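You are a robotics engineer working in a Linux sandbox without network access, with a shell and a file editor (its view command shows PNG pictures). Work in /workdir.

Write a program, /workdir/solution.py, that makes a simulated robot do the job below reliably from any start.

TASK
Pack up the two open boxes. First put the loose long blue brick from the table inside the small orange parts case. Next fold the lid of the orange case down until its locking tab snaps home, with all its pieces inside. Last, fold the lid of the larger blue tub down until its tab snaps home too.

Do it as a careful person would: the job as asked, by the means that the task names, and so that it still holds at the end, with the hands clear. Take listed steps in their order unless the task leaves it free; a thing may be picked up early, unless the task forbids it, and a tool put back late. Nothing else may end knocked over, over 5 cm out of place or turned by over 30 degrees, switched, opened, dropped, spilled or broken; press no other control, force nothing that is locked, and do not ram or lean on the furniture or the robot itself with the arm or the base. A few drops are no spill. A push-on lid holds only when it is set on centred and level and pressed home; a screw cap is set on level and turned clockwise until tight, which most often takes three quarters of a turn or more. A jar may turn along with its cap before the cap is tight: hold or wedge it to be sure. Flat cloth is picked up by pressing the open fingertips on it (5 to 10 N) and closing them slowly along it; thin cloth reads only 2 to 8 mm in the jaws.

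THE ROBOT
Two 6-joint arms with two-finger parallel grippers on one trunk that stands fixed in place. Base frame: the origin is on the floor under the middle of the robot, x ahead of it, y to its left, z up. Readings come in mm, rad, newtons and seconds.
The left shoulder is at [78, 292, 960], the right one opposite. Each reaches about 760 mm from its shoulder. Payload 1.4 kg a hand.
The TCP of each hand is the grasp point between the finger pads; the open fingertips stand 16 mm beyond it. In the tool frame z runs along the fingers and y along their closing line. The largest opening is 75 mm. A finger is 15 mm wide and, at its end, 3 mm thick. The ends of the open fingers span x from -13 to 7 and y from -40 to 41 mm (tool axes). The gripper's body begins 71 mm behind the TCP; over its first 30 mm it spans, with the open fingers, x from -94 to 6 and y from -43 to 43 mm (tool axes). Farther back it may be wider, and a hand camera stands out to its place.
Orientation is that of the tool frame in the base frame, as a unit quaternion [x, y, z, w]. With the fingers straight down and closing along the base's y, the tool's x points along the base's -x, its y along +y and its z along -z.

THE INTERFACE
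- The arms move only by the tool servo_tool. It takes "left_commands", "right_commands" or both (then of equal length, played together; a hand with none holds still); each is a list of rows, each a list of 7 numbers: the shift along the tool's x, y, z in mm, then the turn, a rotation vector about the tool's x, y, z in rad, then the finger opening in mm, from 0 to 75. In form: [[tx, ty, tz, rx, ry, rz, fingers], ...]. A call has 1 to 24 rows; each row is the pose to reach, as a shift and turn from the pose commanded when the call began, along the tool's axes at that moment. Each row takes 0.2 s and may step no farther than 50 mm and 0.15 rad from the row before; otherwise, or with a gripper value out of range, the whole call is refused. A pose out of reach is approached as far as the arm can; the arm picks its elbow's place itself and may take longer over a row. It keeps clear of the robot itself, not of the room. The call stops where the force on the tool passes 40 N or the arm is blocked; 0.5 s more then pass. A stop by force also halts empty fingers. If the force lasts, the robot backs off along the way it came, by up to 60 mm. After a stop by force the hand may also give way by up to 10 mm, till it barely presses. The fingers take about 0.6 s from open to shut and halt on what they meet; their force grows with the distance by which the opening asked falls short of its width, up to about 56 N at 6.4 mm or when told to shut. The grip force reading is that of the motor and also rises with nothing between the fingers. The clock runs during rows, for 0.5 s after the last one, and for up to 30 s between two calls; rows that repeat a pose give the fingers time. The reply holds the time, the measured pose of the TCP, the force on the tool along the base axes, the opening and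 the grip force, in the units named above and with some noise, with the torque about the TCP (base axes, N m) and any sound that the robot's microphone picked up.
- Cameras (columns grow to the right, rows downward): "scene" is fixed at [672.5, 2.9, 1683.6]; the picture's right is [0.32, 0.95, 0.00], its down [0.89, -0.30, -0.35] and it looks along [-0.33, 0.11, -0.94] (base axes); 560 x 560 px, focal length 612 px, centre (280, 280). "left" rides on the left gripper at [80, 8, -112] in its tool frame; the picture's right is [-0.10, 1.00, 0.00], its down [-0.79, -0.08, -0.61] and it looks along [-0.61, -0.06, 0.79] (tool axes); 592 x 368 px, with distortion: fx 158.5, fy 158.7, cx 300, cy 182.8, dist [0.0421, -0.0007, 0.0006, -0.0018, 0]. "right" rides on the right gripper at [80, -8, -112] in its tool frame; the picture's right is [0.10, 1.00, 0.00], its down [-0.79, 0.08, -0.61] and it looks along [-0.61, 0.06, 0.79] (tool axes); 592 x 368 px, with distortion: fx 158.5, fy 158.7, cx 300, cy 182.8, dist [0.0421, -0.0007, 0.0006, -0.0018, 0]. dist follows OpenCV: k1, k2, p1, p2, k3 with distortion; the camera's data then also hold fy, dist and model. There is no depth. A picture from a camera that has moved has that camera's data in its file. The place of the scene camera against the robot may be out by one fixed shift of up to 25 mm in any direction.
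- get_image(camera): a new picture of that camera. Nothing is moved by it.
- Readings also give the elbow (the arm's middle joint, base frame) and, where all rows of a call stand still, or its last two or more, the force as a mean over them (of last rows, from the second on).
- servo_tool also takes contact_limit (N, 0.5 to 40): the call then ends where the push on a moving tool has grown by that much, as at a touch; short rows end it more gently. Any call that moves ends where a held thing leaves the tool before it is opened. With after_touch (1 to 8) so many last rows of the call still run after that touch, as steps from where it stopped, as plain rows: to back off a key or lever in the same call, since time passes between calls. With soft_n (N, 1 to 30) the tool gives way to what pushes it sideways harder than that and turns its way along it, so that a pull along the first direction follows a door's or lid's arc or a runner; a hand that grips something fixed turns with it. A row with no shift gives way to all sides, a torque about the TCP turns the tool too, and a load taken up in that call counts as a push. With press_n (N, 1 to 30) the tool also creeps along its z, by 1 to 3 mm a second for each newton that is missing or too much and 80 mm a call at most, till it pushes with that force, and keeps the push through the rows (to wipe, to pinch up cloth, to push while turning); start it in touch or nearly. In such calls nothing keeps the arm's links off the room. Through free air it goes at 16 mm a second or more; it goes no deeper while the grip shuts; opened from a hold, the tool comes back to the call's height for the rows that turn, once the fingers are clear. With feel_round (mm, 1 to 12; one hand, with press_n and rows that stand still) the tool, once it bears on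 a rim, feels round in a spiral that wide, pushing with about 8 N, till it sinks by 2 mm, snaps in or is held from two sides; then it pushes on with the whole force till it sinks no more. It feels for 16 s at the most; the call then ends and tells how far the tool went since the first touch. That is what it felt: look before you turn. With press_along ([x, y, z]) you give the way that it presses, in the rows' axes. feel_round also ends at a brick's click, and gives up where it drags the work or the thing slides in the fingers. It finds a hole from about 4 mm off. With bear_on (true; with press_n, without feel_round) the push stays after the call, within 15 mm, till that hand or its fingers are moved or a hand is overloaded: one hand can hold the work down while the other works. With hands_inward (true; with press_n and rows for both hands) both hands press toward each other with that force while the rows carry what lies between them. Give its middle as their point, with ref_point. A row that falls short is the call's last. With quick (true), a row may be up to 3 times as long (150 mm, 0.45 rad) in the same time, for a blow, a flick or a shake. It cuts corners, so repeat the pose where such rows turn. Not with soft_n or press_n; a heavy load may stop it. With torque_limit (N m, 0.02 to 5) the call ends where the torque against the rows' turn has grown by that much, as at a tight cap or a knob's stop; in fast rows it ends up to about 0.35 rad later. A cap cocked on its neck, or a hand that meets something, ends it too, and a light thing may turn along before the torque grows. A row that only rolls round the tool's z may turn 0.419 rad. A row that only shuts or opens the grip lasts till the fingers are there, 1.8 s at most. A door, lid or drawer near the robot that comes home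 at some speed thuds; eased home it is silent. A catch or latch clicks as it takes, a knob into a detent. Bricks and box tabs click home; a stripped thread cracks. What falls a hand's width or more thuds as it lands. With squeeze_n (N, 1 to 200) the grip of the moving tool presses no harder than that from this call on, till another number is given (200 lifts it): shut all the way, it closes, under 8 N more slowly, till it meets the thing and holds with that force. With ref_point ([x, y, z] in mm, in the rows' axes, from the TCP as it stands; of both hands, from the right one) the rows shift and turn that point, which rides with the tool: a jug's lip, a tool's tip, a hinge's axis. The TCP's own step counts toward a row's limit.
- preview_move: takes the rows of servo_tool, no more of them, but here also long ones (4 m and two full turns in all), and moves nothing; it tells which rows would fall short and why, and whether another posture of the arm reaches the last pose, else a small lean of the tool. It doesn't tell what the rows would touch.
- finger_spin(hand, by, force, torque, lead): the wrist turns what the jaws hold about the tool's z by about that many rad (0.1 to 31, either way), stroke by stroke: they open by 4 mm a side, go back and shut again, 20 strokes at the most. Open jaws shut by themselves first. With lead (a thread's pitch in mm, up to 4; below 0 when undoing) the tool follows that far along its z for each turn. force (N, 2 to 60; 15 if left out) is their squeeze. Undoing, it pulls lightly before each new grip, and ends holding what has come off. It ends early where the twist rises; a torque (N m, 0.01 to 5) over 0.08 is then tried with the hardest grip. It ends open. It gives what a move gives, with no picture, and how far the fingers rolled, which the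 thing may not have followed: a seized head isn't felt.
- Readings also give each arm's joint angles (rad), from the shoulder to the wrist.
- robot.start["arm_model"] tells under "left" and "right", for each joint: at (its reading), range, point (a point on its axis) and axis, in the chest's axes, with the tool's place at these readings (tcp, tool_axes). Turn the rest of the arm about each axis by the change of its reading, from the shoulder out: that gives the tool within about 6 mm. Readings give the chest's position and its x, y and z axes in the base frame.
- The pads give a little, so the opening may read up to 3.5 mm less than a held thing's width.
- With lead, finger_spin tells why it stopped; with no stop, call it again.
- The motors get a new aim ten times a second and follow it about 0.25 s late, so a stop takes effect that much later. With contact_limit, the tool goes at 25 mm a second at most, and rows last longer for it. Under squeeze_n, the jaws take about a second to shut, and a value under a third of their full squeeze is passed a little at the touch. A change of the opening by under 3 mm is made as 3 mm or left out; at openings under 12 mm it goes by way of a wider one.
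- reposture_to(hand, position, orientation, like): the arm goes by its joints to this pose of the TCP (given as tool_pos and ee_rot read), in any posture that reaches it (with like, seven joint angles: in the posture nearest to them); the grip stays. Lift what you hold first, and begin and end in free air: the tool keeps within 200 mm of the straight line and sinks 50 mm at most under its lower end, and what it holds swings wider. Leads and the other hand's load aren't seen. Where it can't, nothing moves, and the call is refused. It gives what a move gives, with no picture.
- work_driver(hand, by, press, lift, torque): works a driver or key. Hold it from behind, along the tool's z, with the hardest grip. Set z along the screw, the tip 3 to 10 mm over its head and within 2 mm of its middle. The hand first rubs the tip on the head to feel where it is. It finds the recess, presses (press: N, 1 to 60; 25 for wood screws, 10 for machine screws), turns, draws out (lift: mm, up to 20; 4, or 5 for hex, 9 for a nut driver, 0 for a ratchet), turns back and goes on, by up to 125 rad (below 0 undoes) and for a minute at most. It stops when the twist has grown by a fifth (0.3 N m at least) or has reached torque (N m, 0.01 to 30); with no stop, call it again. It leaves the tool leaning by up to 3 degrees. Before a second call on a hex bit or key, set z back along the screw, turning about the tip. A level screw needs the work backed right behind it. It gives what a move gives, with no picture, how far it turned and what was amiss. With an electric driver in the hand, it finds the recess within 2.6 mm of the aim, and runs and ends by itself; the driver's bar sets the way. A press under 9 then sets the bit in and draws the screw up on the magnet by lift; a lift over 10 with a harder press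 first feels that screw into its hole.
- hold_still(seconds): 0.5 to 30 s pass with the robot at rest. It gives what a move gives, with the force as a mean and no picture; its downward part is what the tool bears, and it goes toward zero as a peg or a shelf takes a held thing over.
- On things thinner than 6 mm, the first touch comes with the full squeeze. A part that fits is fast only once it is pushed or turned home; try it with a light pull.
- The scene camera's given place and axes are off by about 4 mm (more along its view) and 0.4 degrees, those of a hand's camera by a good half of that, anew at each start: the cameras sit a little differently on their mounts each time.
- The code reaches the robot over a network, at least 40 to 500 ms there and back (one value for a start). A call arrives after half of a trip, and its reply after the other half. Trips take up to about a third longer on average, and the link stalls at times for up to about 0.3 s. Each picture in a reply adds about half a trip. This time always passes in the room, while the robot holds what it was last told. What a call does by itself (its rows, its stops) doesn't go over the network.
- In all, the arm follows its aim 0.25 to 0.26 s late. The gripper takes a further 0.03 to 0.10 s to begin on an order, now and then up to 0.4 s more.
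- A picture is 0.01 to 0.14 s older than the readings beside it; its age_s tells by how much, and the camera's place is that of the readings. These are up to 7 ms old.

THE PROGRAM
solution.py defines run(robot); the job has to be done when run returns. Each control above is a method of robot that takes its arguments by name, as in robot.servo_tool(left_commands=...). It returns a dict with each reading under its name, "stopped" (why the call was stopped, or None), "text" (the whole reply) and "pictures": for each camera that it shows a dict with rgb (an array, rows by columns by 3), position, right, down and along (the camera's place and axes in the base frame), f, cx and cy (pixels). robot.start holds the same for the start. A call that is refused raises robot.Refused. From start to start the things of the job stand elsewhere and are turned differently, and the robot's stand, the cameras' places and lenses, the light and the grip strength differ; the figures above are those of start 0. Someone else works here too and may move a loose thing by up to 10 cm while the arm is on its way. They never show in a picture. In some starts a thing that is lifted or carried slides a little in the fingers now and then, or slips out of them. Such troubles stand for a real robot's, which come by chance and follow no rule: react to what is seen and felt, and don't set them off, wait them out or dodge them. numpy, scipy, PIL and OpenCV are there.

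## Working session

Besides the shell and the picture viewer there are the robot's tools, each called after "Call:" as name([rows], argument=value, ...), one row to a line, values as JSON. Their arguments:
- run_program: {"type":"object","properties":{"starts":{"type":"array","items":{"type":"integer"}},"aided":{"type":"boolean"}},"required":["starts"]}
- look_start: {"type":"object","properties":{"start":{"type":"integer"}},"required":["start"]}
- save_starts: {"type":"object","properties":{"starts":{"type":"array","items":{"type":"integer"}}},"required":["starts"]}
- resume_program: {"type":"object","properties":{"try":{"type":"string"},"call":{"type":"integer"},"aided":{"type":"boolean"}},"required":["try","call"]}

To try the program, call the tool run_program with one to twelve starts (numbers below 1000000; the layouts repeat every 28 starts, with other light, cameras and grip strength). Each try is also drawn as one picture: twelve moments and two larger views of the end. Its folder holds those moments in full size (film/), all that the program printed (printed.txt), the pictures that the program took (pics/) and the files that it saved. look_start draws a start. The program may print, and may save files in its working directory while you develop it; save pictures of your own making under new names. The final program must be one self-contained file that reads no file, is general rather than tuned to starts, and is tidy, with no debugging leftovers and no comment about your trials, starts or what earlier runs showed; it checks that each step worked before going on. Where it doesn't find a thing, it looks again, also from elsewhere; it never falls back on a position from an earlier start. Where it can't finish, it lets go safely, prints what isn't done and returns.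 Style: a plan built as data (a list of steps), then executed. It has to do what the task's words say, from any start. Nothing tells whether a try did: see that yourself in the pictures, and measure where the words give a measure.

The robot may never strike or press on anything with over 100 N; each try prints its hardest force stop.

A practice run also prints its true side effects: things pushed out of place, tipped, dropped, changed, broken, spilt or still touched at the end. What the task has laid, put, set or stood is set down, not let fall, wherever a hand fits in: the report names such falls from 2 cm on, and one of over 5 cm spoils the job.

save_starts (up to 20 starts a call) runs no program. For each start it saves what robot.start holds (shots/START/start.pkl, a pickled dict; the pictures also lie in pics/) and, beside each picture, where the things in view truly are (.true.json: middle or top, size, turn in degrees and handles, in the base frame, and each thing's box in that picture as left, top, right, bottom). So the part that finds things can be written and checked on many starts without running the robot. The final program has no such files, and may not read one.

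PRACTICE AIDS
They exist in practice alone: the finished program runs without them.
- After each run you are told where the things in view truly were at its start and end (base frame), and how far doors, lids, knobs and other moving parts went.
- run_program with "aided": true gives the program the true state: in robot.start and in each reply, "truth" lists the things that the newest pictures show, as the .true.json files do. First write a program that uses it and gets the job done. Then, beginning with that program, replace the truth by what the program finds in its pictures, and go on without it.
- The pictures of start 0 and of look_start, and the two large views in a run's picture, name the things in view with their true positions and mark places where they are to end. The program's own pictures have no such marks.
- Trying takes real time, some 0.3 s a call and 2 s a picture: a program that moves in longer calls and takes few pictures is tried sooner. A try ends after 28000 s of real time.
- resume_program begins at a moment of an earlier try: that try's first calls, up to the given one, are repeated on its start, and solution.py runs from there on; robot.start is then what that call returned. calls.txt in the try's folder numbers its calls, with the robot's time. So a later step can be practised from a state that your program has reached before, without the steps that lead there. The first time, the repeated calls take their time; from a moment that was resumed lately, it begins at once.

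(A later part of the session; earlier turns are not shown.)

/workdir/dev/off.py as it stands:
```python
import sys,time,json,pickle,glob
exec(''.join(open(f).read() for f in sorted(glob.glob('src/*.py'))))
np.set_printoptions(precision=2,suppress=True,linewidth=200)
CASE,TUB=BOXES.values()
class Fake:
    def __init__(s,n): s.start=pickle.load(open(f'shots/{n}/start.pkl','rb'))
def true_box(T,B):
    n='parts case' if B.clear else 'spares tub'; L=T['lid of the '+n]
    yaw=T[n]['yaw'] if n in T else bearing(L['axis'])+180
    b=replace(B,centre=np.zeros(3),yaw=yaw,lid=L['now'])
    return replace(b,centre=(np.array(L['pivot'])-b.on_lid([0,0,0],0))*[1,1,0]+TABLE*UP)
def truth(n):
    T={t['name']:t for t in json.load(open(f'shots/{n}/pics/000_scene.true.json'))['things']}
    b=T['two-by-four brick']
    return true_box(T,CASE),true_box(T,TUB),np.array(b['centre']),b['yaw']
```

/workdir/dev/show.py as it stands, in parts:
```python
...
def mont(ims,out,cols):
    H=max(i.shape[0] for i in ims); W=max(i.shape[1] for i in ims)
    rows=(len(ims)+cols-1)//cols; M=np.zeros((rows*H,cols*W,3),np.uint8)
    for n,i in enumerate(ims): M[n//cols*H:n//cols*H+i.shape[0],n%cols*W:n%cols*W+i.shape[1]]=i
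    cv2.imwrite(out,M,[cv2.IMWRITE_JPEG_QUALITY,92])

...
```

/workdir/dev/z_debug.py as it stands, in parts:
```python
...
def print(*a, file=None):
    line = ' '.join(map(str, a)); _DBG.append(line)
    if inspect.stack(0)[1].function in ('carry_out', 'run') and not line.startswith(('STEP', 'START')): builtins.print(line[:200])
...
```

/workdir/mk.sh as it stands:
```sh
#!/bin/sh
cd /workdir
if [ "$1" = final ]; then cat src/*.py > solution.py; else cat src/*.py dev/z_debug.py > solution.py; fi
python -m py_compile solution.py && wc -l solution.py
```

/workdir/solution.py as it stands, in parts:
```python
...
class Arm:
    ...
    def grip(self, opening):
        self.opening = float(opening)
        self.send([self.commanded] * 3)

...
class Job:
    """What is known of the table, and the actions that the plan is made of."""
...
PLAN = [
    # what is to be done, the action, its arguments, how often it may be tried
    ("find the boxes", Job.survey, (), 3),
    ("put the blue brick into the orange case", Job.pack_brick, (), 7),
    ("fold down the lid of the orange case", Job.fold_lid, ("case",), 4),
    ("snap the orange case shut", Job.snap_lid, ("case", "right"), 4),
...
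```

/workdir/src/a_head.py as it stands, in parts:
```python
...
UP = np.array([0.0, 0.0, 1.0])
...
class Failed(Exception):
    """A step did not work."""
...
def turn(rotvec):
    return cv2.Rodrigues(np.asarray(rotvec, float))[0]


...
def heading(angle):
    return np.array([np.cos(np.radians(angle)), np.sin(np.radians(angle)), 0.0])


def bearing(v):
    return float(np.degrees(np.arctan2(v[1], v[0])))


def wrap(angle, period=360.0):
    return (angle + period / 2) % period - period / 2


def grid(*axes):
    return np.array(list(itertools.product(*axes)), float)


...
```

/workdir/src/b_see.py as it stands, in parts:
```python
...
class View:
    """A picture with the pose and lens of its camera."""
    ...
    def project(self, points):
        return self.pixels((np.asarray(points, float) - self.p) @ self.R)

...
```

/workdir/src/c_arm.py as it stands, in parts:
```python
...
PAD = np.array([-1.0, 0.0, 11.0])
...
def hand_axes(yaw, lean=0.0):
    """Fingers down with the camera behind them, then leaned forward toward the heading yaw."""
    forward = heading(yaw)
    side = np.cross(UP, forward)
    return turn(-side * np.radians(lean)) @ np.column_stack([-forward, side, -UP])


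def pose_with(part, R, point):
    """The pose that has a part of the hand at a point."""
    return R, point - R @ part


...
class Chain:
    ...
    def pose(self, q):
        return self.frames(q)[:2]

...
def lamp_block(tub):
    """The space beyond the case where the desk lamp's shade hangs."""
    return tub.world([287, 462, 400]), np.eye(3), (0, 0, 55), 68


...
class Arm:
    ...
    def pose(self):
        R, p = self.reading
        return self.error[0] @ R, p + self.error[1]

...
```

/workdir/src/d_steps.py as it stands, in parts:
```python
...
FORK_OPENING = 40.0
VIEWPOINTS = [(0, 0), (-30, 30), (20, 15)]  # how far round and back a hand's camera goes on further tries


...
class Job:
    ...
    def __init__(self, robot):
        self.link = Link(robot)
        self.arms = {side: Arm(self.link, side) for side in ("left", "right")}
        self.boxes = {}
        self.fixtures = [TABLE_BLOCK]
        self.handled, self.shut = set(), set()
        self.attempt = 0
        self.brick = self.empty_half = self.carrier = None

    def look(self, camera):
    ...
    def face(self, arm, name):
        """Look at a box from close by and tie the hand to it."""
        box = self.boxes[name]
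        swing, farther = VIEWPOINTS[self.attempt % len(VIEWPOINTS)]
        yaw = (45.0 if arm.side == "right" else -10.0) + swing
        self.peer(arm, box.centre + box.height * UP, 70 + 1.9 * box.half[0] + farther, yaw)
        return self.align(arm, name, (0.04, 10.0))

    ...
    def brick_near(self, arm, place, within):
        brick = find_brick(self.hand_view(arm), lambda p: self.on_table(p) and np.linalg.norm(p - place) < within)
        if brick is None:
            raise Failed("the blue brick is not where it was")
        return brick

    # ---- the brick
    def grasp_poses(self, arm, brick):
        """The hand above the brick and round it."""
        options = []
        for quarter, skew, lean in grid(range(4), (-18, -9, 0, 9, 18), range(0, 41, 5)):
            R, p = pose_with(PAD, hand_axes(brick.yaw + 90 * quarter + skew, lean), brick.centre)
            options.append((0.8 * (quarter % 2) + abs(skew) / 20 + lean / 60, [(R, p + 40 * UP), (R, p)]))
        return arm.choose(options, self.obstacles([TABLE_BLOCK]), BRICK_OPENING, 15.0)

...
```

View /workdir/v/g.jpg

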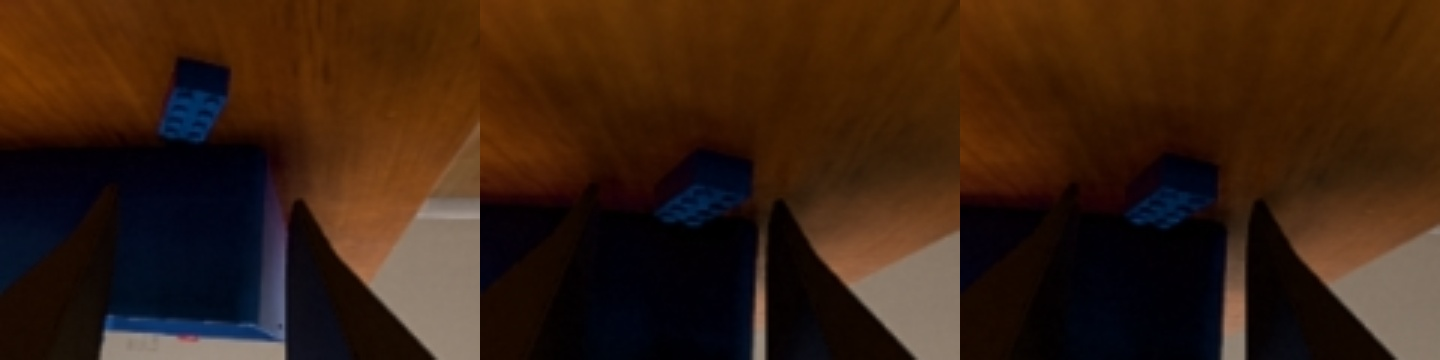

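```bash
cd /workdir && cat > /tmp/gap.py <<'E'
exec(open('dev/off.py').read())
for n in range(28):
    case,tub,c,yaw=truth(n); P=grid([-16,16],[-8,8],[0])@turn(UP*np.radians(yaw)).T+c
    def d(b): 
        l=np.abs((P-b.centre)@b.axes)[:,:2]-b.half; return np.linalg.norm(np.maximum(l,0),axis=1).min()
    print(n,f'tub {d(tub):.0f} case {d(case):.0f}',np.round((c-tub.centre)@tub.axes)[:2],end=' | ' if n%3<2 else '\n')
E
python /tmp/gap.py
```

```text
0 tub 170 case 210 [285.  38.] | 1 tub 145 case 324 [ 266. -102.] | 2 tub 68 case 106 [153. 141.]
3 tub 187 case 217 [309.  48.] | 4 tub 129 case 177 [251.  50.] | 5 tub 38 case 335 [156. -75.]
6 tub 248 case 251 [368. -15.] | 7 tub 191 case 298 [313. -33.] | 8 tub 123 case 170 [245.  89.]
9 tub 68 case 280 [190. -13.] | 10 tub 105 case 173 [225.  91.] | 11 tub 159 case 295 [274. -58.]
12 tub 223 case 137 [337.  89.] | 13 tub 45 case 262 [165.   2.] | 14 tub 147 case 182 [262.  66.]
15 tub 87 case 288 [207. -36.] | 16 tub 73 case 276 [190. -23.] | 17 tub 19 case 329 [142. -54.]
18 tub 217 case 200 [334.  32.] | 19 tub 51 case 140 [163. 110.] | 20 tub 45 case 380 [ 157. -110.]
21 tub 163 case 195 [284.  40.] | 22 tub 215 case 227 [337.  36.] | 23 tub 164 case 179 [286.  82.]
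24 tub 126 case 168 [238.  89.] | 25 tub 94 case 216 [216.  48.] | 26 tub 45 case 258 [168.   8.]
27 tub 98 case 293 [221. -56.] | 
```

```bash
cd /workdir && for d in runs/00[78]_* runs/010_*; do echo -n "$d: "; grep -A1 'PIC left' $d/debug.txt $d/printed.txt 2>/dev/null | grep hand_error | sed 's/.*hand_error//' | tr '\n' ';'; echo; done; echo; cat runs/010_*/debug.txt | grep -o 'share=.*' | sort | uniq -c | head -20
```

```text
runs/007_start1:  [-1.8  1.1  1.6] [-2.6 -1.4 -4.1] share=0.90;
runs/007_start10:  [-0.1 -1.  -2.4] [-4.9 11.4  0.6] share=0.78;
runs/007_start3: 
runs/007_start5:  [ 1.3 -0.8 -2.1] [-5.5  9.6 -1.2] share=0.77;
runs/007_start6:  [ 0.6  2.6 -3.1] [ 3.3  3.7 -8.3] share=0.75;
runs/007_start7:  [ 1.8  1.4 -2.9] [ 6.5  6.2 -2.7] share=0.86;
runs/007_start8:  [-0.6 -3.1 -1.4] [-0.2  2.6  3.8] share=0.76;
runs/007_start9:  [-1.1  0.1  0.2] [-5.5 -7.6  0.5] share=0.89;
runs/008_start6: 
runs/010_start31:  [-0.8  1.1  0.4] [ -6.2 -14.7  -3.8] share=0.94;
runs/010_start34:  [-1.1  1.7 -2.3] [-1.2 11.2 -9.3] share=0.71;
runs/010_start40:  [-3.1  3.7  2.9] [ 0.4  1.  -8.4] share=0.91;
runs/010_start44:  [ 0.4 -1.9 -0.4] [ 5.7 -1.7  0.9] share=0.89;
runs/010_start46:  [ 3.1  3.5 -1.1] [-6.1 -7.3 -9.2] share=0.86;
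runs/010_start47:  [ 0.5 -0.5 -1.5] [-12.5  10.3  -7.6] share=0.58; [ 1.1  0.5 -1.2] [-6.2  3.4 -5.1] share=0.94;
runs/010_start49:  [ 0.9 -0.9  0.4] [-7.5  3.5 -1.4] share=0.85;
runs/010_start55:  [ 0.8 -1.9 -2.7] [-3.8  8.8  2.1] share=0.85;

      1 share=0.58
      1 share=0.71
      1 share=0.82
      1 share=0.83
      2 share=0.85
      2 share=0.86
      2 share=0.87
      1 share=0.89
      5 share=0.90
      5 share=0.91
      1 share=0.92
      6 share=0.93
      5 share=0.94
      7 share=0.95
      2 share=0.96
      3 share=0.97
      5 share=0.98
      3 share=0.99
     40 share=1.00
```

```bash
cd /workdir && python - <<'E'
from dev.ed import *
sub(D,'''VIEWPOINTS = [(0, 0), (-30, 30), (20, 15)]  # how far round and back a hand's camera goes on further tries
''','''VIEWPOINTS = {"right": [(45, 0), (15, 30), (65, 15)],  # the heading and extra distance from which
              "left": [(-40, 30), (-10, 0), (10, 15)]}  # a hand looks at a box, try by try
''')
sub(D,'''        swing, farther = VIEWPOINTS[self.attempt % len(VIEWPOINTS)]
        yaw = (45.0 if arm.side == "right" else -10.0) + swing
''','''        yaw, farther = VIEWPOINTS[arm.side][self.attempt % 3]
''')
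sub(D,'''        self.attempt = 0
''','''        self.attempt = 0
        self.blind_headings = []
''')
sub(D,'''        if brick is None:
            raise Failed("the blue brick is not where it was")
''','''        if brick is None:
            self.blind_headings.append(bearing(np.cross(arm.pose[0][:, 1], UP)))
            raise Failed("the blue brick is not to be seen where it was")
''')
sub(D,'''        """The hand above the brick and round it."""
        options = []
        for quarter, skew, lean in grid(range(4), (-18, -9, 0, 9, 18), range(0, 41, 5)):
            R, p = pose_with(PAD, hand_axes(brick.yaw + 90 * quarter + skew, lean), brick.centre)
            options.append((0.8 * (quarter % 2) + abs(skew) / 20 + lean / 60, [(R, p + 40 * UP), (R, p)]))
''','''        """The hand above the brick and round it, rather not from a side from which it was lost to view."""
        options = []
        for quarter, skew, lean in grid(range(4), (-18, -9, 0, 9, 18), range(0, 41, 5)):
            yaw = brick.yaw + 90 * quarter + skew
            R, p = pose_with(PAD, hand_axes(yaw, lean), brick.centre)
            blind = sum(abs(wrap(yaw - other)) < 45 for other in self.blind_headings)
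            options.append((0.8 * (quarter % 2) + abs(skew) / 20 + lean / 60 + 1.5 * blind, [(R, p + 40 * UP), (R, p)]))
''')
E
python dev/dry.py 2>&1 | cut -c1-230
```

```text
0 129s cpu5 peerr(45,40 g65) graspr(141,0 g56) placer(48,30 g10) fold(30,18 g20 s0.5) pressr(-0,30 g25) F40 fold(30,12 g19) pressl(5,15 g77) F40
1 121s cpu4 peerr(30,40 g58) graspr(1,20 g77) placer(53,20 g19) fold(60,12 g16 s0.4) pressr(18,20 g44 s0.1) F40 fold(30,12 g19) pressl(1,20 g77) F40
2 116s cpu5 peerr(30,40 g60) graspr(35,40 g11) placer(55,20 g19) fold(60,12 g16 s0.5) pressr(23,20 g44) F40 fold(30,12 g19) pressl(5,15 g77) F40
3 116s cpu5 peerr(30,40 g57) graspr(35,0 g72) placer(45,20 g13) fold(65,18 g25 s0.4) pressr(20,20 g26) F40 fold(30,12 g19) pressl(5,15 g77) F40
4 119s cpu4 peerr(45,40 g50) graspr(37,15 g71) placer(56,20 g19) fold(60,12 g16 s0.3) pressr(17,20 g44) F40 fold(30,12 g19) pressl(1,20 g77) F40
5 118s cpu5 peerr(45,30 g53) graspr(65,40 g30) placer(33,20 g12) fold(65,18 g25 s0.9) pressr(16,15 g42) F40 fold(30,12 g19) pressl(0,20 g77) F40
6 129s cpu6 peerr(45,30 g60) graspr(103,0 g78) placer(60,25 g14 s0.1) !route19 fold(60,12 g17 s0.6) pressr(9,30 g24) F40 fold(30,12 g19) pressl(1,20 g77) F40
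7 116s cpu5 peerr(30,40 g57) graspr(53,5 g79) placer(45,20 g14) fold(65,18 g25 s0.4) pressr(20,20 g27) F40 fold(30,12 g19) pressl(5,15 g77) F40
8 114s cpu5 peerr(30,40 g55) graspr(81,20 g51) placer(45,25 g14) fold(55,12 g16 s0.4) pressr(16,25 g30) F40 fold(30,12 g19) pressl(0,20 g77) F40
9 115s cpu5 peerr(30,40 g55) graspr(28,30 g56) placer(45,25 g13) fold(55,12 g16 s0.4) pressr(16,25 g30) F40 fold(30,12 g19) pressl(1,20 g77) F40
10 112s cpu5 peerr(45,40 g47) graspr(55,15 g23) placer(45,25 g11) fold(60,12 g16 s0.3) pressr(8,25 g28) F40 fold(30,12 g19) pressl(-8,20 g77) F40
11 124s cpu4 peerr(30,40 g53) graspr(-35,0 g78 s0.2) placer(44,20 g19) fold(60,12 g16 s0.5) pressr(23,20 g44) F40 fold(30,12 g19) pressl(5,15 g77) F40
12 132s cpu6 peerr(45,40 g56) graspr(-47,15 g22) placer(44,25 g14) fold(30,18 g20 s0.9) pressr(10,25 g22) F40 fold(30,12 g19) pressl(0,20 g77) F40
13 118s cpu5 peerr(30,40 g57) graspr(91,40 g30 s0.1) placer(45,20 g13) fold(65,18 g25 s0.4) pressr(20,20 g26) F40 fold(30,12 g19) pressl(5,15 g77) F40
14 134s cpu5 peerr(45,40 g53) graspr(-54,0 g41 s0.1) placer(39,30 g10 s0.2) fold(30,18 g20 s0.3) pressr(-5,30 g23) F40 fold(30,12 g19) pressl(1,20 g77) F40
15 125s cpu5 peerr(45,40 g51) graspr(-13,40 g30) placer(44,40 g7 s0.2) !route16 fold(55,12 g16 s0.1) pressr(-10,35 g31) F40 fold(30,12 g18) pressl(-3,25 g76 s0.1) F40
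16 114s cpu5 peerr(45,40 g55) graspr(29,30 g56 s0.1) placer(45,20 g12) fold(70,24 g33 s0.6) pressr(20,10 g28 s0.1) F40 fold(30,12 g19) pressl(5,15 g77) F40
17 118s cpu5 peerr(30,40 g54) graspr(27,40 g20 s0.2) placer(45,25 g13) fold(55,12 g16 s0.4) pressr(15,25 g29) F40 fold(30,12 g19) pressl(1,20 g77) F40
18 127s cpu6 peerr(45,40 g51) graspr(118,0 g59) placer(56,25 g14) fold(40,18 g23 s0.9) pressr(1,25 g29) F40 fold(30,12 g19) pressl(5,15 g77) F40
19 129s cpu6 peerr(45,50 g46) graspr(-3,40 g18) placer(41,30 g10 s0.1) fold(40,18 g23 s0.5) pressr(-11,30 g28) F40 fold(30,12 g19) pressl(-8,20 g77) F40
20 112s cpu5 peerr(45,40 g47) graspr(48,25 g34) placer(45,25 g11) fold(60,12 g16 s0.3) pressr(8,25 g28) F40 fold(30,12 g19) pressl(-8,20 g77) F40
21 127s cpu5 peerr(45,40 g60) graspr(-4,5 g64) placer(35,25 g14) fold(30,18 g20 s0.6) pressr(-6,25 g24) F40 fold(30,12 g19) pressl(1,20 g77) F40
22 114s cpu5 peerr(30,40 g55) graspr(29,0 g78) placer(45,25 g13) fold(55,12 g16 s0.4) pressr(16,25 g30) F40 fold(30,12 g19) pressl(1,20 g77) F40
23 114s cpu5 peerr(30,40 g54) graspr(74,5 g60) placer(45,25 g13) fold(55,12 g16 s0.4) pressr(16,25 g29) F40 fold(30,12 g19) pressl(1,20 g77) F40
24 121s cpu5 peerr(45,40 g47) graspr(-37,5 g21) placer(45,25 g11) fold(60,12 g16 s0.3) pressr(8,25 g28) F40 fold(30,12 g19) pressl(-8,20 g77) F40
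25 112s cpu4 peerr(45,40 g47) graspr(53,15 g40) placer(45,25 g11) fold(60,12 g16 s0.3) pressr(8,25 g28) F40 fold(30,12 g19) pressl(-8,20 g77) F40
26 116s cpu5 peerr(45,40 g49) graspr(64,35 g43) placer(45,20 g17) fold(65,18 g25 s0.9) pressr(26,15 g29) F40 fold(30,12 g18) pressl(10,10 g77) F40
27 116s cpu3 peerr(30,40 g52) graspr(23,25 g68) placer(48,25 g15) fold(55,12 g16 s0.2) pressr(13,30 g44) F40 fold(30,12 g18) pressl(-3,25 g76 s0.1) F40
```

```bash
cd /workdir && cat > dev/faults.py <<'E'

# ---- fault injection (debug build only)
_FAULTS = []
def _once(name):
    if name in _FAULTS:
        _FAULTS.remove(name); print('FAULT', name); return True
_survey = Job.survey
def survey(self):
    _survey(self)
    if _once('seek'): self.brick = None
    if _once('brick'): self.brick = replace(self.brick, centre=self.brick.centre + [-55, -60, 0], yaw=self.brick.yaw + 30)
Job.survey = survey
PLAN[0] = (PLAN[0][0], survey, *PLAN[0][2:])
_grasp = Job.grasp_poses
def grasp_poses(self, arm, brick):
    if _once('relay'): raise Failed('injected')
    return _grasp(self, arm, brick)
Job.grasp_poses = grasp_poses
def _shift(job, name, d, yaw):
    b = job.boxes[name]; job.boxes[name] = replace(b, centre=b.centre + d, yaw=b.yaw + yaw)
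_place = Job.place_brick
def place_brick(self, arm):
    if _once('case'): _shift(self, 'case', [-60, 40, 0], 12)
    if _once('drop'):
        w = arm.width; arm.grip(w + 10); arm.grip(0)
        raise Failed('injected drop')
    return _place(self, arm)
Job.place_brick = place_brick
_face = Job.face
def face(self, arm, name):
    if name == 'tub' and arm.side == 'right' and _once('tub'): _shift(self, 'tub', [-50, 50, 0], -10)
    return _face(self, arm, name)
Job.face = face
_run2 = run
def run(robot):
    _FAULTS.extend(PICK.get(tuple(robot.start['right_tool_pos'][:2]), []))
    _run2(robot)
E
cat > dev/mkfault.py <<'E'
import sys,pickle,subprocess
subprocess.run(['./mk.sh'])
pick={tuple(pickle.load(open(f"shots/{a.split('=')[0]}/start.pkl",'rb'))['right_tool_pos'][:2]):a.split('=')[1].split(',') for a in sys.argv[1:]}
open('solution.py','a').write(open('dev/faults.py').read()+f'\nPICK={pick!r}\n'); print(pick)
E
python dev/mkfault.py 25=seek,relay 23=brick,case,tub 21=drop 27=relay,drop
```

```text
1293 solution.py
{(292.0, -159.1): ['seek', 'relay'], (293.8, -157.2): ['brick', 'case', 'tub'], (299.8, -153.2): ['drop'], (295.0, -153.6): ['relay', 'drop']}
```

Call:
run_program(starts=[25,23,21,27,45,73])

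```text
start 25: the program ran to its end; ended at 249 s after 116 calls; force stops 0; side effects: none; picture: runs/011_start25/film.png
truly, at the start (base frame, mm): two-by-four brick middle [468.0, 4.0, 766.0], turned 53.0 degrees; parts case middle [610.0, -256.0, 782.0], turned -135.0 degrees; lid of the parts case middle [667.0, -314.0, 857.0], turned to 115.0 degrees (shut 0.0, open 115.0); lid of the spares tub middle [666.0, 112.0, 907.0], turned to 115.0 degrees (shut 0.0, open 115.0); empty parts bag middle [491.0, -152.0, 762.0], its own corners [[410.0, -157.0, 761.0], [475.0, -232.0, 760.0], [572.0, -146.0, 763.0], [509.0, -73.0, 761.0]], 100% lying open; one-by-two brick middle [598.0, -213.0, 770.0], turned -110.0 degrees; two-by-two brick middle [620.0, -193.0, 770.0], turned -55.0 degrees; spares tub middle [588.0, 189.0, 798.0], turned -135.0 degrees; two-by-four plate middle [627.0, -219.0, 766.0], turned -130.0 degrees; two-by-two brick middle [644.0, -262.0, 770.0], turned -120.0 degrees; one-by-four brick middle [654.0, -240.0, 770.0], turned -43.0 degrees
truly, at the end (base frame, mm): two-by-four brick middle [583.0, -284.0, 770.0], turned -135.0 degrees; parts case middle [610.0, -257.0, 782.0], turned -134.0 degrees; lid of the parts case middle [607.0, -254.0, 802.0], turned to -0.0 degrees (shut 0.0, open 115.0); lid of the spares tub middle [584.0, 189.0, 834.0], turned to -0.0 degrees (shut 0.0, open 115.0); empty parts bag middle [491.0, -152.0, 762.0], its own corners [[410.0, -157.0, 761.0], [475.0, -232.0, 760.0], [572.0, -146.0, 763.0], [509.0, -73.0, 761.0]], 100% lying open; spares tub middle [587.0, 186.0, 798.0], turned -133.0 degrees; one-by-two brick middle [599.0, -215.0, 770.0], turned -109.0 degrees
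truly, parts that move: lid of the parts case turns from 0 (shut) to 115 (open) degrees: 115 at the start, -0 to 115 on the way, -0 at the end; lid of the spares tub turns from 0 (shut) to 115 (open) degrees: 115 at the start, -0 to 115 on the way, -0 at the end
The blue brick is in the orange case, and both boxes are snapped shut.

start 23: the program ran to its end; ended at 282 s after 137 calls; force stops 0; side effects: none; picture: runs/011_start23/film.png
truly, at the start (base frame, mm): two-by-four brick middle [442.0, 2.0, 766.0], turned -106.0 degrees; parts case middle [610.0, -185.0, 782.0], turned -135.0 degrees; lid of the parts case middle [667.0, -243.0, 857.0], turned to 115.0 degrees (shut 0.0, open 115.0); lid of the spares tub middle [666.0, 183.0, 907.0], turned to 115.0 degrees (shut 0.0, open 115.0); empty parts bag middle [491.0, -81.0, 762.0], its own corners [[410.0, -86.0, 761.0], [475.0, -161.0, 760.0], [572.0, -75.0, 763.0], [509.0, -3.0, 761.0]], 100% lying open; one-by-two brick middle [598.0, -143.0, 770.0], turned -110.0 degrees; two-by-two brick middle [620.0, -122.0, 770.0], turned -55.0 degrees; two-by-four plate middle [627.0, -148.0, 766.0], turned -130.0 degrees; two-by-two brick middle [644.0, -191.0, 770.0], turned -120.0 degrees; one-by-four brick middle [654.0, -169.0, 770.0], turned -43.0 degrees; spares tub middle [588.0, 260.0, 798.0], turned -135.0 degrees; one-by-four brick middle [662.0, -158.0, 770.0], turned -51.0 degrees
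truly, at the end (base frame, mm): two-by-four brick middle [588.0, -211.0, 770.0], turned -46.0 degrees; parts case middle [615.0, -186.0, 782.0], turned -135.0 degrees; lid of the parts case middle [611.0, -182.0, 802.0], turned to -0.0 degrees (shut 0.0, open 115.0); lid of the spares tub middle [583.0, 260.0, 834.0], turned to -0.0 degrees (shut 0.0, open 115.0); spares tub middle [586.0, 257.0, 798.0], turned -133.0 degrees
truly, parts that move: lid of the parts case turns from 0 (shut) to 115 (open) degrees: 115 at the start, -0 to 115 on the way, -0 at the end; lid of the spares tub turns from 0 (shut) to 115 (open) degrees: 115 at the start, -0 to 115 on the way, -0 at the end; desk lamp switch slides from 0 (shut) to 2 (open) mm: -0 at the start, -0 to -0 on the way, -0 at the end
put the blue brick into the orange case: the blue brick is not to be seen where it was
put the blue brick into the orange case: the right hand does not see the orange case where it was
fold down the lid of the blue tub: the right hand does not see the blue tub where it was
The blue brick is in the orange case, and both boxes are snapped shut.

start 21: the program ran to its end; ended at 228 s after 107 calls; force stops 1, the hardest at 40 N; side effects: none; picture: runs/011_start21/film.png
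truly, at the start (base frame, mm): two-by-four brick middle [414.0, 33.0, 766.0], turned -4.0 degrees; parts case middle [575.0, -177.0, 782.0], turned 35.0 degrees; lid of the parts case middle [529.0, -110.0, 857.0], turned to 115.0 degrees (shut 0.0, open 115.0); lid of the spares tub middle [666.0, 183.0, 907.0], turned to 115.0 degrees (shut 0.0, open 115.0); empty parts bag middle [491.0, -81.0, 762.0], its own corners [[410.0, -86.0, 761.0], [475.0, -161.0, 760.0], [572.0, -75.0, 763.0], [509.0, -3.0, 761.0]], 100% lying open; one-by-four brick middle [519.0, -194.0, 770.0], turned 119.0 degrees; one-by-four brick middle [528.0, -185.0, 770.0], turned 127.0 degrees; two-by-two brick middle [543.0, -166.0, 770.0], turned 50.0 degrees; two-by-four plate middle [552.0, -210.0, 766.0], turned 40.0 degrees; two-by-two brick middle [554.0, -237.0, 770.0], turned 115.0 degrees; one-by-two brick middle [579.0, -221.0, 770.0], turned 60.0 degrees; spares tub middle [588.0, 260.0, 798.0], turned -135.0 degrees
truly, at the end (base frame, mm): two-by-four brick middle [612.0, -153.0, 770.0], turned 34.0 degrees; parts case middle [584.0, -171.0, 782.0], turned 34.0 degrees; lid of the parts case middle [586.0, -175.0, 802.0], turned to -0.0 degrees (shut 0.0, open 115.0); lid of the spares tub middle [585.0, 263.0, 834.0], turned to -0.0 degrees (shut 0.0, open 115.0); two-by-two brick middle [562.0, -231.0, 770.0], turned 114.0 degrees; one-by-four brick middle [527.0, -187.0, 770.0], turned 118.0 degrees; spares tub middle [588.0, 260.0, 798.0], turned -134.0 degrees; one-by-four brick middle [537.0, -178.0, 770.0], turned 126.0 degrees; two-by-four plate middle [560.0, -204.0, 766.0], turned 39.0 degrees; one-by-two brick middle [587.0, -215.0, 770.0], turned 60.0 degrees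; two-by-two brick middle [551.0, -159.0, 770.0], turned 49.0 degrees
truly, parts that move: lid of the parts case turns from 0 (shut) to 115 (open) degrees: 115 at the start, -0 to 115 on the way, -0 at the end; lid of the spares tub turns from 0 (shut) to 115 (open) degrees: 115 at the start, -0 to 115 on the way, -0 at the end; desk lamp switch slides from 0 (shut) to 2 (open) mm: -0 at the start, -0 to -0 on the way, -0 at the end
put the blue brick into the orange case: injected drop
The blue brick is in the orange case, and both boxes are snapped shut.

start 27: the program ran to its end; ended at 333 s after 158 calls; force stops 1, the hardest at 40 N; side effects: none; picture: runs/011_start27/film.png
truly, at the start (base frame, mm): two-by-four brick middle [426.0, 110.0, 766.0], turned 23.0 degrees; parts case middle [633.0, -201.0, 782.0], turned -132.0 degrees; lid of the parts case middle [694.0, -256.0, 857.0], turned to 115.0 degrees (shut 0.0, open 115.0); lid of the spares tub middle [701.0, 147.0, 907.0], turned to 115.0 degrees (shut 0.0, open 115.0); empty parts bag middle [527.0, -117.0, 762.0], its own corners [[445.0, -121.0, 761.0], [510.0, -197.0, 760.0], [607.0, -110.0, 763.0], [544.0, -38.0, 761.0]], 100% lying open; one-by-two brick middle [619.0, -160.0, 770.0], turned -107.0 degrees; two-by-two brick middle [640.0, -138.0, 770.0], turned -52.0 degrees; two-by-four plate middle [648.0, -164.0, 766.0], turned -127.0 degrees; two-by-two brick middle [667.0, -205.0, 770.0], turned -117.0 degrees
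truly, at the end (base frame, mm): two-by-four brick middle [615.0, -226.0, 770.0], turned -41.0 degrees; parts case middle [638.0, -202.0, 782.0], turned -130.0 degrees; lid of the parts case middle [634.0, -198.0, 802.0], turned to -0.0 degrees (shut 0.0, open 115.0); lid of the spares tub middle [628.0, 226.0, 834.0], turned to -0.0 degrees (shut 0.0, open 115.0)
truly, parts that move: lid of the parts case turns from 0 (shut) to 115 (open) degrees: 115 at the start, -0 to 115 on the way, -0 at the end; lid of the spares tub turns from 0 (shut) to 115 (open) degrees: 115 at the start, -0 to 115 on the way, -0 at the end
put the blue brick into the orange case: the blue brick is not to be seen where it was
put the blue brick into the orange case: injected drop
The blue brick is in the orange case, and both boxes are snapped shut.

start 45: the program ran to its end; ended at 170 s after 89 calls; force stops 0; side effects: none; picture: runs/011_start45/film.png
truly, at the start (base frame, mm): two-by-four brick middle [448.0, 200.0, 766.0], turned 18.0 degrees; parts case middle [610.0, -185.0, 782.0], turned -135.0 degrees; lid of the parts case middle [667.0, -243.0, 857.0], turned to 115.0 degrees (shut 0.0, open 115.0); lid of the spares tub middle [666.0, 183.0, 907.0], turned to 115.0 degrees (shut 0.0, open 115.0); empty parts bag middle [491.0, -81.0, 762.0], its own corners [[410.0, -86.0, 761.0], [475.0, -161.0, 760.0], [572.0, -75.0, 763.0], [509.0, -3.0, 761.0]], 100% lying open; one-by-two brick middle [598.0, -143.0, 770.0], turned -110.0 degrees; two-by-two brick middle [620.0, -122.0, 770.0], turned -55.0 degrees; two-by-four plate middle [627.0, -148.0, 766.0], turned -130.0 degrees; two-by-two brick middle [644.0, -191.0, 770.0], turned -120.0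 degrees; one-by-four brick middle [654.0, -169.0, 770.0], turned -43.0 degrees; one-by-four brick middle [662.0, -158.0, 770.0], turned -51.0 degrees
truly, at the end (base frame, mm): two-by-four brick middle [591.0, -216.0, 770.0], turned 45.0 degrees; parts case middle [619.0, -186.0, 782.0], turned -134.0 degrees; lid of the parts case middle [615.0, -182.0, 802.0], turned to -0.0 degrees (shut 0.0, open 115.0); lid of the spares tub middle [584.0, 260.0, 834.0], turned to -0.0 degrees (shut 0.0, open 115.0); spares tub middle [587.0, 257.0, 798.0], turned -133.0 degrees
truly, parts that move: lid of the parts case turns from 0 (shut) to 115 (open) degrees: 115 at the start, -0 to 115 on the way, -0 at the end; lid of the spares tub turns from 0 (shut) to 115 (open) degrees: 115 at the start, -0 to 115 on the way, -0 at the end
The blue brick is in the orange case, and both boxes are snapped shut.

start 73: the program ran to its end; ended at 173 s after 90 calls; force stops 0; side effects: none; picture: runs/011_start73/film.png
truly, at the start (base frame, mm): two-by-four brick middle [448.0, 200.0, 766.0], turned 18.0 degrees; parts case middle [610.0, -185.0, 782.0], turned -135.0 degrees; lid of the parts case middle [667.0, -243.0, 857.0], turned to 115.0 degrees (shut 0.0, open 115.0); lid of the spares tub middle [666.0, 183.0, 907.0], turned to 115.0 degrees (shut 0.0, open 115.0); empty parts bag middle [491.0, -81.0, 762.0], its own corners [[410.0, -86.0, 761.0], [475.0, -161.0, 760.0], [572.0, -75.0, 763.0], [509.0, -3.0, 761.0]], 100% lying open; one-by-two brick middle [598.0, -143.0, 770.0], turned -110.0 degrees; two-by-two brick middle [620.0, -122.0, 770.0], turned -55.0 degrees
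truly, at the end (base frame, mm): two-by-four brick middle [585.0, -208.0, 770.0], turned 45.0 degrees; parts case middle [612.0, -186.0, 782.0], turned -134.0 degrees; lid of the parts case middle [608.0, -182.0, 802.0], turned to -0.0 degrees (shut 0.0, open 115.0); lid of the spares tub middle [583.0, 264.0, 834.0], turned to -0.0 degrees (shut 0.0, open 115.0); spares tub middle [586.0, 261.0, 798.0], turned -133.0 degrees
truly, parts that move: lid of the parts case turns from 0 (shut) to 115 (open) degrees: 115 at the start, -0 to 115 on the way, -0 at the end; lid of the spares tub turns from 0 (shut) to 115 (open) degrees: 115 at the start, -0 to 115 on the way, -0 at the end; turntable key slides from 0 (shut) to 2 (open) mm: -0 at the start, -0 to -0 on the way, -0 at the end
The blue brick is in the orange case, and both boxes are snapped shut.
```

```bash
cd /workdir && sed -n 5,62p runs/011_start27/debug.txt | cut -c1-175; grep -B3 -A2 -i 'stop' runs/011_start2[17]/debug.txt | cut -c20-260; for d in runs/011_*; do grep -A1 'PIC left' $d/debug.txt | grep hand_error | tr '\n' ';'; echo; done
```

```text
  3 PIC scene survey>survey>look_over 
       find_box [ 636.9 -196.   775.8] -131.8 share=1.00
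       find_box [626.5 231.6 774.1] -134.8 share=0.99
       find_brick [427.9 115.2 765. ] 23 [32. 16. 10.]
STEP put the blue brick into the orange case
  4 t=18.6 r brick_packed>face>face>peer>travel n=16 tip=[ 615.  -208.9  889.1] lag=[-3.2 -2.   3. ] [ 0.2  0.3 -0.7] F=[-10.1, -0.9, -0.9] op=74.9/0.1
  5 PIC right brick_packed>face>face>align 
       hand_error [ 1.4  1.3 -0.8] [ 2.   0.  -1.4] share=0.99
       shows_brick False
FAULT relay
  6 t=24.4 r park>park n=16 tip=[ 289.9 -422.7  982.8] lag=[ 3.3 -0.2 -0.5] [-0.  -0.2  0.5] F=[2.0, -1.1, 1.0] op=74.9/0.1
  7 t=28.5 l face>face>peer>travel n=16 tip=[505.9 336.3 976.3] lag=[-4.6  2.1  1.1] [0.3 0.3 0.4] F=[-3.4, -0.3, -0.5] op=74.9/0.1
  8 t=30.1 l face>face>peer>travel n=4 tip=[553.2 292.3 972.4] lag=[-4.2  2.6  0.8] [0.1 0.5 0.8] F=[-4.7, -1.1, -1.8] op=74.9/0.0
  9 PIC left face>face>align 
       hand_error [-0.2 -3.2 -2.2] [-0.6 14.8  4.6] share=0.99
 10 t=36.3 l pick_brick>travel n=16 tip=[469.9 156.9 849.4] lag=[1.5 0.1 5.4] [-0.3 -1.1 -0.2] F=[-8.3, 1.8, -0.6] op=54.0/0.1
 11 t=38.4 l pick_brick>travel n=6 tip=[430.9 116.1 803.6] lag=[1.1 0.2 3.6] [-0.6 -0.5 -0.4] F=[-2.2, 1.6, 0.5] op=54.0/0.0
 12 t=39.4 l pick_brick>settle n=1 tip=[430.  116.3 800.8] lag=[1.1 0.5 3.7] [-0.6 -0.4 -0.3] F=[-4.3, 2.2, 0.5] op=54.0/0.1
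 13 PIC left pick_brick>brick_near 
       find_brick [433.9 127.6 765. ] 24 [32. 16. 10.]
 14 t=41.5 l pick_brick n=2 tip=[436.9 124.5 788.6] lag=[ 1.9 -3.6  6.5] [-0.6 -0.7 -0. ] F=[-5.2, 1.7, 1.2] op=54.0/0.1
 15 t=43.3 l pick_brick>touch_down n=5 tip=[437.3 124.5 764.8] lag=[ 2.3 -3.6  7.7] [-0.6 -0.7 -0. ] F=[-0.3, -0.8, 3.7] op=54.0/0.0
 16 t=44.6 l pick_brick>touch_down n=2 tip=[437.2 124.3 764.6] lag=[ 2.2 -3.8 14.5] [-0.6 -0.7 -0. ] F=[2.4, -1.0, 5.8] op=54.0/0.0
 17 PIC left pick_brick>brick_near 
       find_brick [430.3 126.6 765. ] 24 [32. 16. 10.]
 18 t=47.4 l pick_brick>grip n=3 tip=[434.5 129.4 759.8] lag=[-0.3  1.  14.3] [ 0.4  0.1 -0. ] F=[2.9, -1.5, 5.3] op=14.9/55.9
 19 t=49.2 l pick_brick>rise n=5 tip=[431.4 132.1 796.9] lag=[-2.8  2.6 -7.9] [0.4 1.  0.1] F=[3.7, -1.2, -1.5] op=14.9/55.9
 20 t=51.5 l set_aside>travel n=7 tip=[473.4  61.3 794.9] lag=[-0.7 -0.4  4.6] [-0.2  0.3  0.5] F=[-5.2, 4.0, 0.9] op=14.9/55.6
 21 t=53.4 l set_aside>release>touch_down n=5 tip=[477.   59.5 769.2] lag=[ 2.6 -2.1  7.8] [-0.7 -0.6  0.3] F=[-0.8, -0.4, 1.6] op=14.9/56.0
 22 t=54.7 l set_aside>release>touch_down n=2 tip=[476.9  59.4 764.6] lag=[ 2.5 -2.2 10.2] [-0.7 -0.6  0.3] F=[0.3, 0.1, 2.9] op=14.9/55.5
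 23 t=55.9 l set_aside>release>touch_down n=2 tip=[476.8  59.3 764.1] lag=[ 2.4 -2.3 16.7] [-0.7 -0.6  0.3] F=[1.7, -0.9, 6.0] op=14.9/56.2
 24 t=57.4 l set_aside>release>grip n=3 tip=[476.3  59.4 759. ] lag=[ 2.  -2.2 14.3] [-0.5 -0.4  0.3] F=[-2.5, 1.1, 4.4] op=26.9/0.3
 25 t=59.2 l set_aside>release n=5 tip=[471.8  63.3 790.6] lag=[-2.1  1.5 -9.7] [0.3 1.2 0.1] F=[-0.2, 0.0, -2.3] op=26.9/0.0
 26 t=63.3 l park>park n=16 tip=[334.5 419.9 973.8] lag=[ 3.   1.2 -1. ] [ 0.4 -0.   0.3] F=[2.7, 0.2, 0.3] op=26.9/0.0
 27 t=64.6 l park>park n=2 tip=[288.4 438.2 981.7] lag=[ 3.1  0.7 -0.7] [ 0.3 -0.  -0.2] F=[5.0, 3.5, 2.6] op=26.9/0.0
 28 t=68.8 r pick_brick>travel n=16 tip=[511.5 -95.9 867.4] lag=[-0.9 -1.8  2.3] [ 0.3  0.4 -0. ] F=[-4.7, -2.0, -0.2] op=54.0/0.0
 29 t=71.4 r pick_brick>travel n=9 tip=[473.9  61.  805.7] lag=[-1.4 -0.8  4.4] [0.3 0.3 0.1] F=[1.2, 0.6, 0.6] op=54.0/0.1
 30 t=72.5 r pick_brick>settle n=1 tip=[474.4  61.4 802.4] lag=[-1.9 -1.1  4.6] [0.4 0.5 0.2] F=[-5.0, -4.6, 0.1] op=54.0/0.0
 31 PIC right pick_brick>brick_near 
       find_brick [469.3  50.9 765. ] 7 [32. 16. 10.]
 32 t=74.6 r pick_brick n=2 tip=[468.8  51.7 774.5] lag=[-5.3 -0.1 -8.2] [-0.4  1.   0.1] F=[6.5, 5.9, -1.1] op=54.0/0.0
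 33 t=76.2 r pick_brick>touch_down n=4 tip=[475.2  57.6 769.7] lag=[0.7 5.4 9.6] [ 1.2 -0.5 -0. ] F=[-2.5, -0.3, 1.9] op=54.0/0.1
 34 t=77.5 r pick_brick>touch_down n=2 tip=[475.1  57.6 767.2] lag=[ 0.6  5.4 14.1] [ 1.2 -0.5  0.1] F=[0.7, 0.4, 4.0] op=54.0/0.0
 35 t=78.9 r pick_brick>touch_down n=2 tip=[475.5  57.6 766.5] lag=[ 1.   5.4 20.4] [ 1.  -0.5  0.3] F=[-2.2, -0.9, 7.8] op=54.0/0.0
 36 PIC right pick_brick>brick_near 
       find_brick None
put the blue brick into the orange case: the blue brick is not to be seen where it was
 37 t=81.4 r survey>survey>look_over>let_go>grip n=3 tip=[475.5  57.6 763.7] lag=[ 1.   5.4 20.6] [ 1.  -0.5  0.3] F=[-1.9, -0.5, 6.4] op=54.0/0.1
 38 t=83.5 r survey>survey>look_over>let_go>rise n=6 tip=[472.7  54.8 798.1] lag=[ -2.6  -2.6 -10.4] [-0.7  0.8 -0. ] F=[-0.7, -0.9, -3.4] op=54.0/0.0
 39 t=87.5 r survey>survey>look_over>park>park n=16 tip=[ 458.2 -297.9  929.9] lag=[ 4.1  0.9 -2.8] [-0.2 -0.1 -0.2] F=[7.1, 0.6, 0.3] op=54.0/0.1
 40 t=90.0 r survey>survey>look_over>park>park n=8 tip=[ 289.1 -424.5  979.1] lag=[ 2.6 -1.9 -1.2] [-0.4  0.1  0.1] F=[4.8, -0.3, -0.4] op=54.0/0.2
 41 PIC scene survey>survey>look_over 
       find_box_again [ 636.7 -195.6  777.2] -131.8 lid=115.0 share=1.00
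       find_box_again [626.5 231.6 774.1] -134.8 lid=115.0 share=0.99
       find_brick [468.3  47.9 765. ] 7 [32. 16. 10.]
 42 t=96.7 r brick_packed>face>face>peer>travel n=13 tip=[ 609.1 -204.2  915.3] lag=[-2.2 -1.7  4.5] [ 0.1  0.2 -0.5] F=[-10.2, -1.6, -1.9] op=54.0/0.0
 43 PIC right brick_packed>face>face>align 
       hand_error [ 0.7  2.1 -0.9] [3.8 1.5 1.5] share=1.00
bug.txt-102 t=219.7 l snap_lid>press_lid>touch_down n=2 tip=[541.7 302.6 842.9] lag=[ 1.7 -0.3 10.4] [ 0.3 -0.7  0. ] F=[1.2, -1.6, 4.0] op=0.0/40.8
bug.txt-103 t=220.8 l snap_lid>press_lid>touch_down n=2 tip=[541.7 302.9 841.6] lag=[ 1.7  0.  16. ] [ 0.4 -0.8  0. ] F=[1.8, -1.1, 6.8] op=0.0/40.2
bug.txt-104 t=222.1 l snap_lid>press_lid>press_until_click n=3 tip=[541.  302.3 839.6] lag=[19.9  0.3 28.6] [-0.  -5.6  0.1] F=[-3.5, 1.2, 7.0] op=0.0/40.8
bug.txt:105 t=223.5 l snap_lid>press_lid>press_until_click n=3 tip=[543.  301.4 838.5] lag=[32.9 -0.1 41.4] [ 0.  -8.8 -0. ] F=[1.6, 0.6, 0.2] op=0.0/0.1 heard: click stopped in row 3 (left hand): the force on the tool passed its limit at 40
bug.txt-106 t=225.2 l snap_lid>press_lid>rise n=5 tip=[537.8 302.3 875.2] lag=[ -4.7   0.8 -13. ] [-0.   2.   0.1] F=[-2.4, 0.0, -3.7] op=0.0/0.0
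bug.txt-STEP take the hands away

bug.txt-153 t=322.7 l snap_lid>press_lid>touch_down n=2 tip=[595.7 269.9 845.9] lag=[ 6.7 -1.5 20.3] [-0.  -2.1  0.1] F=[-1.2, -0.3, 5.5] op=0.0/43.1
bug.txt-154 t=324.4 l snap_lid>press_lid>press_until_click n=4 tip=[595.2 269.7 841. ] lag=[26.9 -1.7 37.9] [-0.6 -7.3  0.1] F=[3.0, -0.4, 7.9] op=0.0/43.1
bug.txt-155 t=325.9 l snap_lid>press_lid>press_until_click n=3 tip=[594.5 270.  839.3] lag=[41.1 -2.3 54.3] [ -0.7 -10.8   0.2] F=[-1.0, -0.5, 10.8] op=0.0/42.7
bug.txt:156 t=327.1 l snap_lid>press_lid>press_until_click n=3 tip=[597.8 268.3 839.8] lag=[59.9 -4.9 71.5] [ -1.2 -15.5   0.1] F=[1.6, 0.3, 0.8] op=0.0/0.0 heard: click stopped in row 2 (left hand): the force on the tool passed its limit at
bug.txt-157 t=329.0 l snap_lid>press_lid>rise n=5 tip=[591.1 268.8 874.3] lag=[ -6.3   0.4 -15.1] [0.2 2.1 0. ] F=[-1.4, 0.5, -3.4] op=0.0/0.0
bug.txt-STEP take the hands away
       hand_error [ 1.4 -0.3 -0.1] [-4.   1.2  0.5] share=0.94;
       hand_error [ 1.6 -1.3  0. ] [-1.7  0.5  4.2] share=0.94;
       hand_error [1. 1. 1.] [-7.1  1.4 -5.1] share=0.99;       hand_error [2.2 1.5 0.8] [-3.8  1.8 -5.3] share=0.95;
       hand_error [-0.2 -3.2 -2.2] [-0.6 14.8  4.6] share=0.99;       hand_error [ 0.5 -2.6 -2. ] [ 1.2 13.7  5.2] share=0.95;
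       hand_error [ 1.4 -0.   0.4] [0.4 6.9 4.2] share=0.94;
       hand_error [ 1.6 -0.1  0.4] [-0.6 14.7  0.6] share=0.94;
```

```bash
cd /workdir && ls runs/011_start27/pics | grep png | tr '\n' ' '; python -c "
import cv2,numpy as np,glob
F=sorted(glob.glob('runs/011_start27/pics/*_right.png'))[2:6]; print(F)
ims=[cv2.resize(cv2.imread(f)[90:230,220:400],None,fx=2.2,fy=2.2) for f in F]
cv2.imwrite('v/g.jpg',np.hstack(ims))"
```

```text
000_left.png 000_right.png 000_scene.png 004_scene.png 007_right.png 013_left.png 018_left.png 023_left.png 042_right.png 048_right.png 055_scene.png 058_right.png 062_right.png 067_right.png 073_right.png 079_right.png 089_scene.png 091_right.png 096_right.png 100_right.png 107_right.png 112_right.png 124_right.png 126_right.png 143_scene.png 145_right.png 162_right.png 176_scene.png 179_left.png ['runs/011_start27/pics/042_right.png', 'runs/011_start27/pics/048_right.png', 'runs/011_start27/pics/058_right.png', 'runs/011_start27/pics/062_right.png']
```

View /workdir/v/g.jpg

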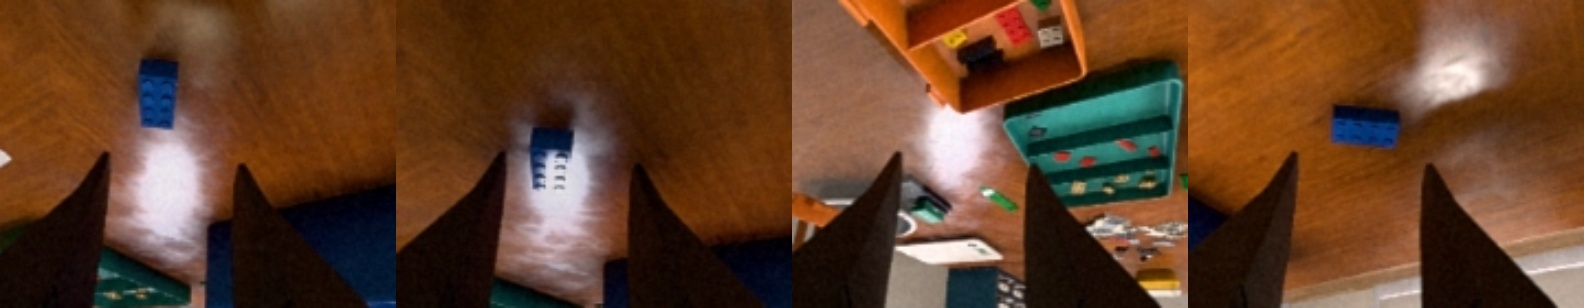

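```bash
cd /workdir && cat > /tmp/lamp.py <<'E'
exec(open('dev/off.py').read()); exec(open('dev/show.py').read())
ims=[]
for n in (0,6,15,16,19,26):
    case,tub,c,yaw=truth(n); v=View(Fake(n).start['pictures']['scene']); im=np.uint8(v.rgb[:,:,::-1]).copy()
    ctr=lamp_block(tub)[0]
    for dz in(-55,0,55):
        for a in range(0,360,20):
            u=v.project(ctr+68*heading(a)+dz*UP); cv2.circle(im,tuple(int(x) for x in u),1,(0,255,0),-1)
    ims.append(im); print(n,ctr,v.project(ctr),[t for t in [x['name'] for x in json.load(open(f'shots/{n}/pics/000_scene.true.json'))['things']] if 'lamp' in t])
mont(ims,'v/g.jpg',3)
E
python /tmp/lamp.py
```

```text
0 [ 675.59 -232.47 1160.  ] [-13.53 614.09] []
6 [ 710.59 -267.47 1160.  ] [-109.85  135.51] []
15 [ 745.59 -303.47 1160.  ] [102.06 645.7 ] []
16 [ 675.59 -232.47 1160.  ] [-74.29  86.71] []
19 [ 710.59 -338.47 1160.  ] [552.17 551.67] []
26 [ 639.59 -197.47 1160.  ] [599.85 204.6 ] []
```

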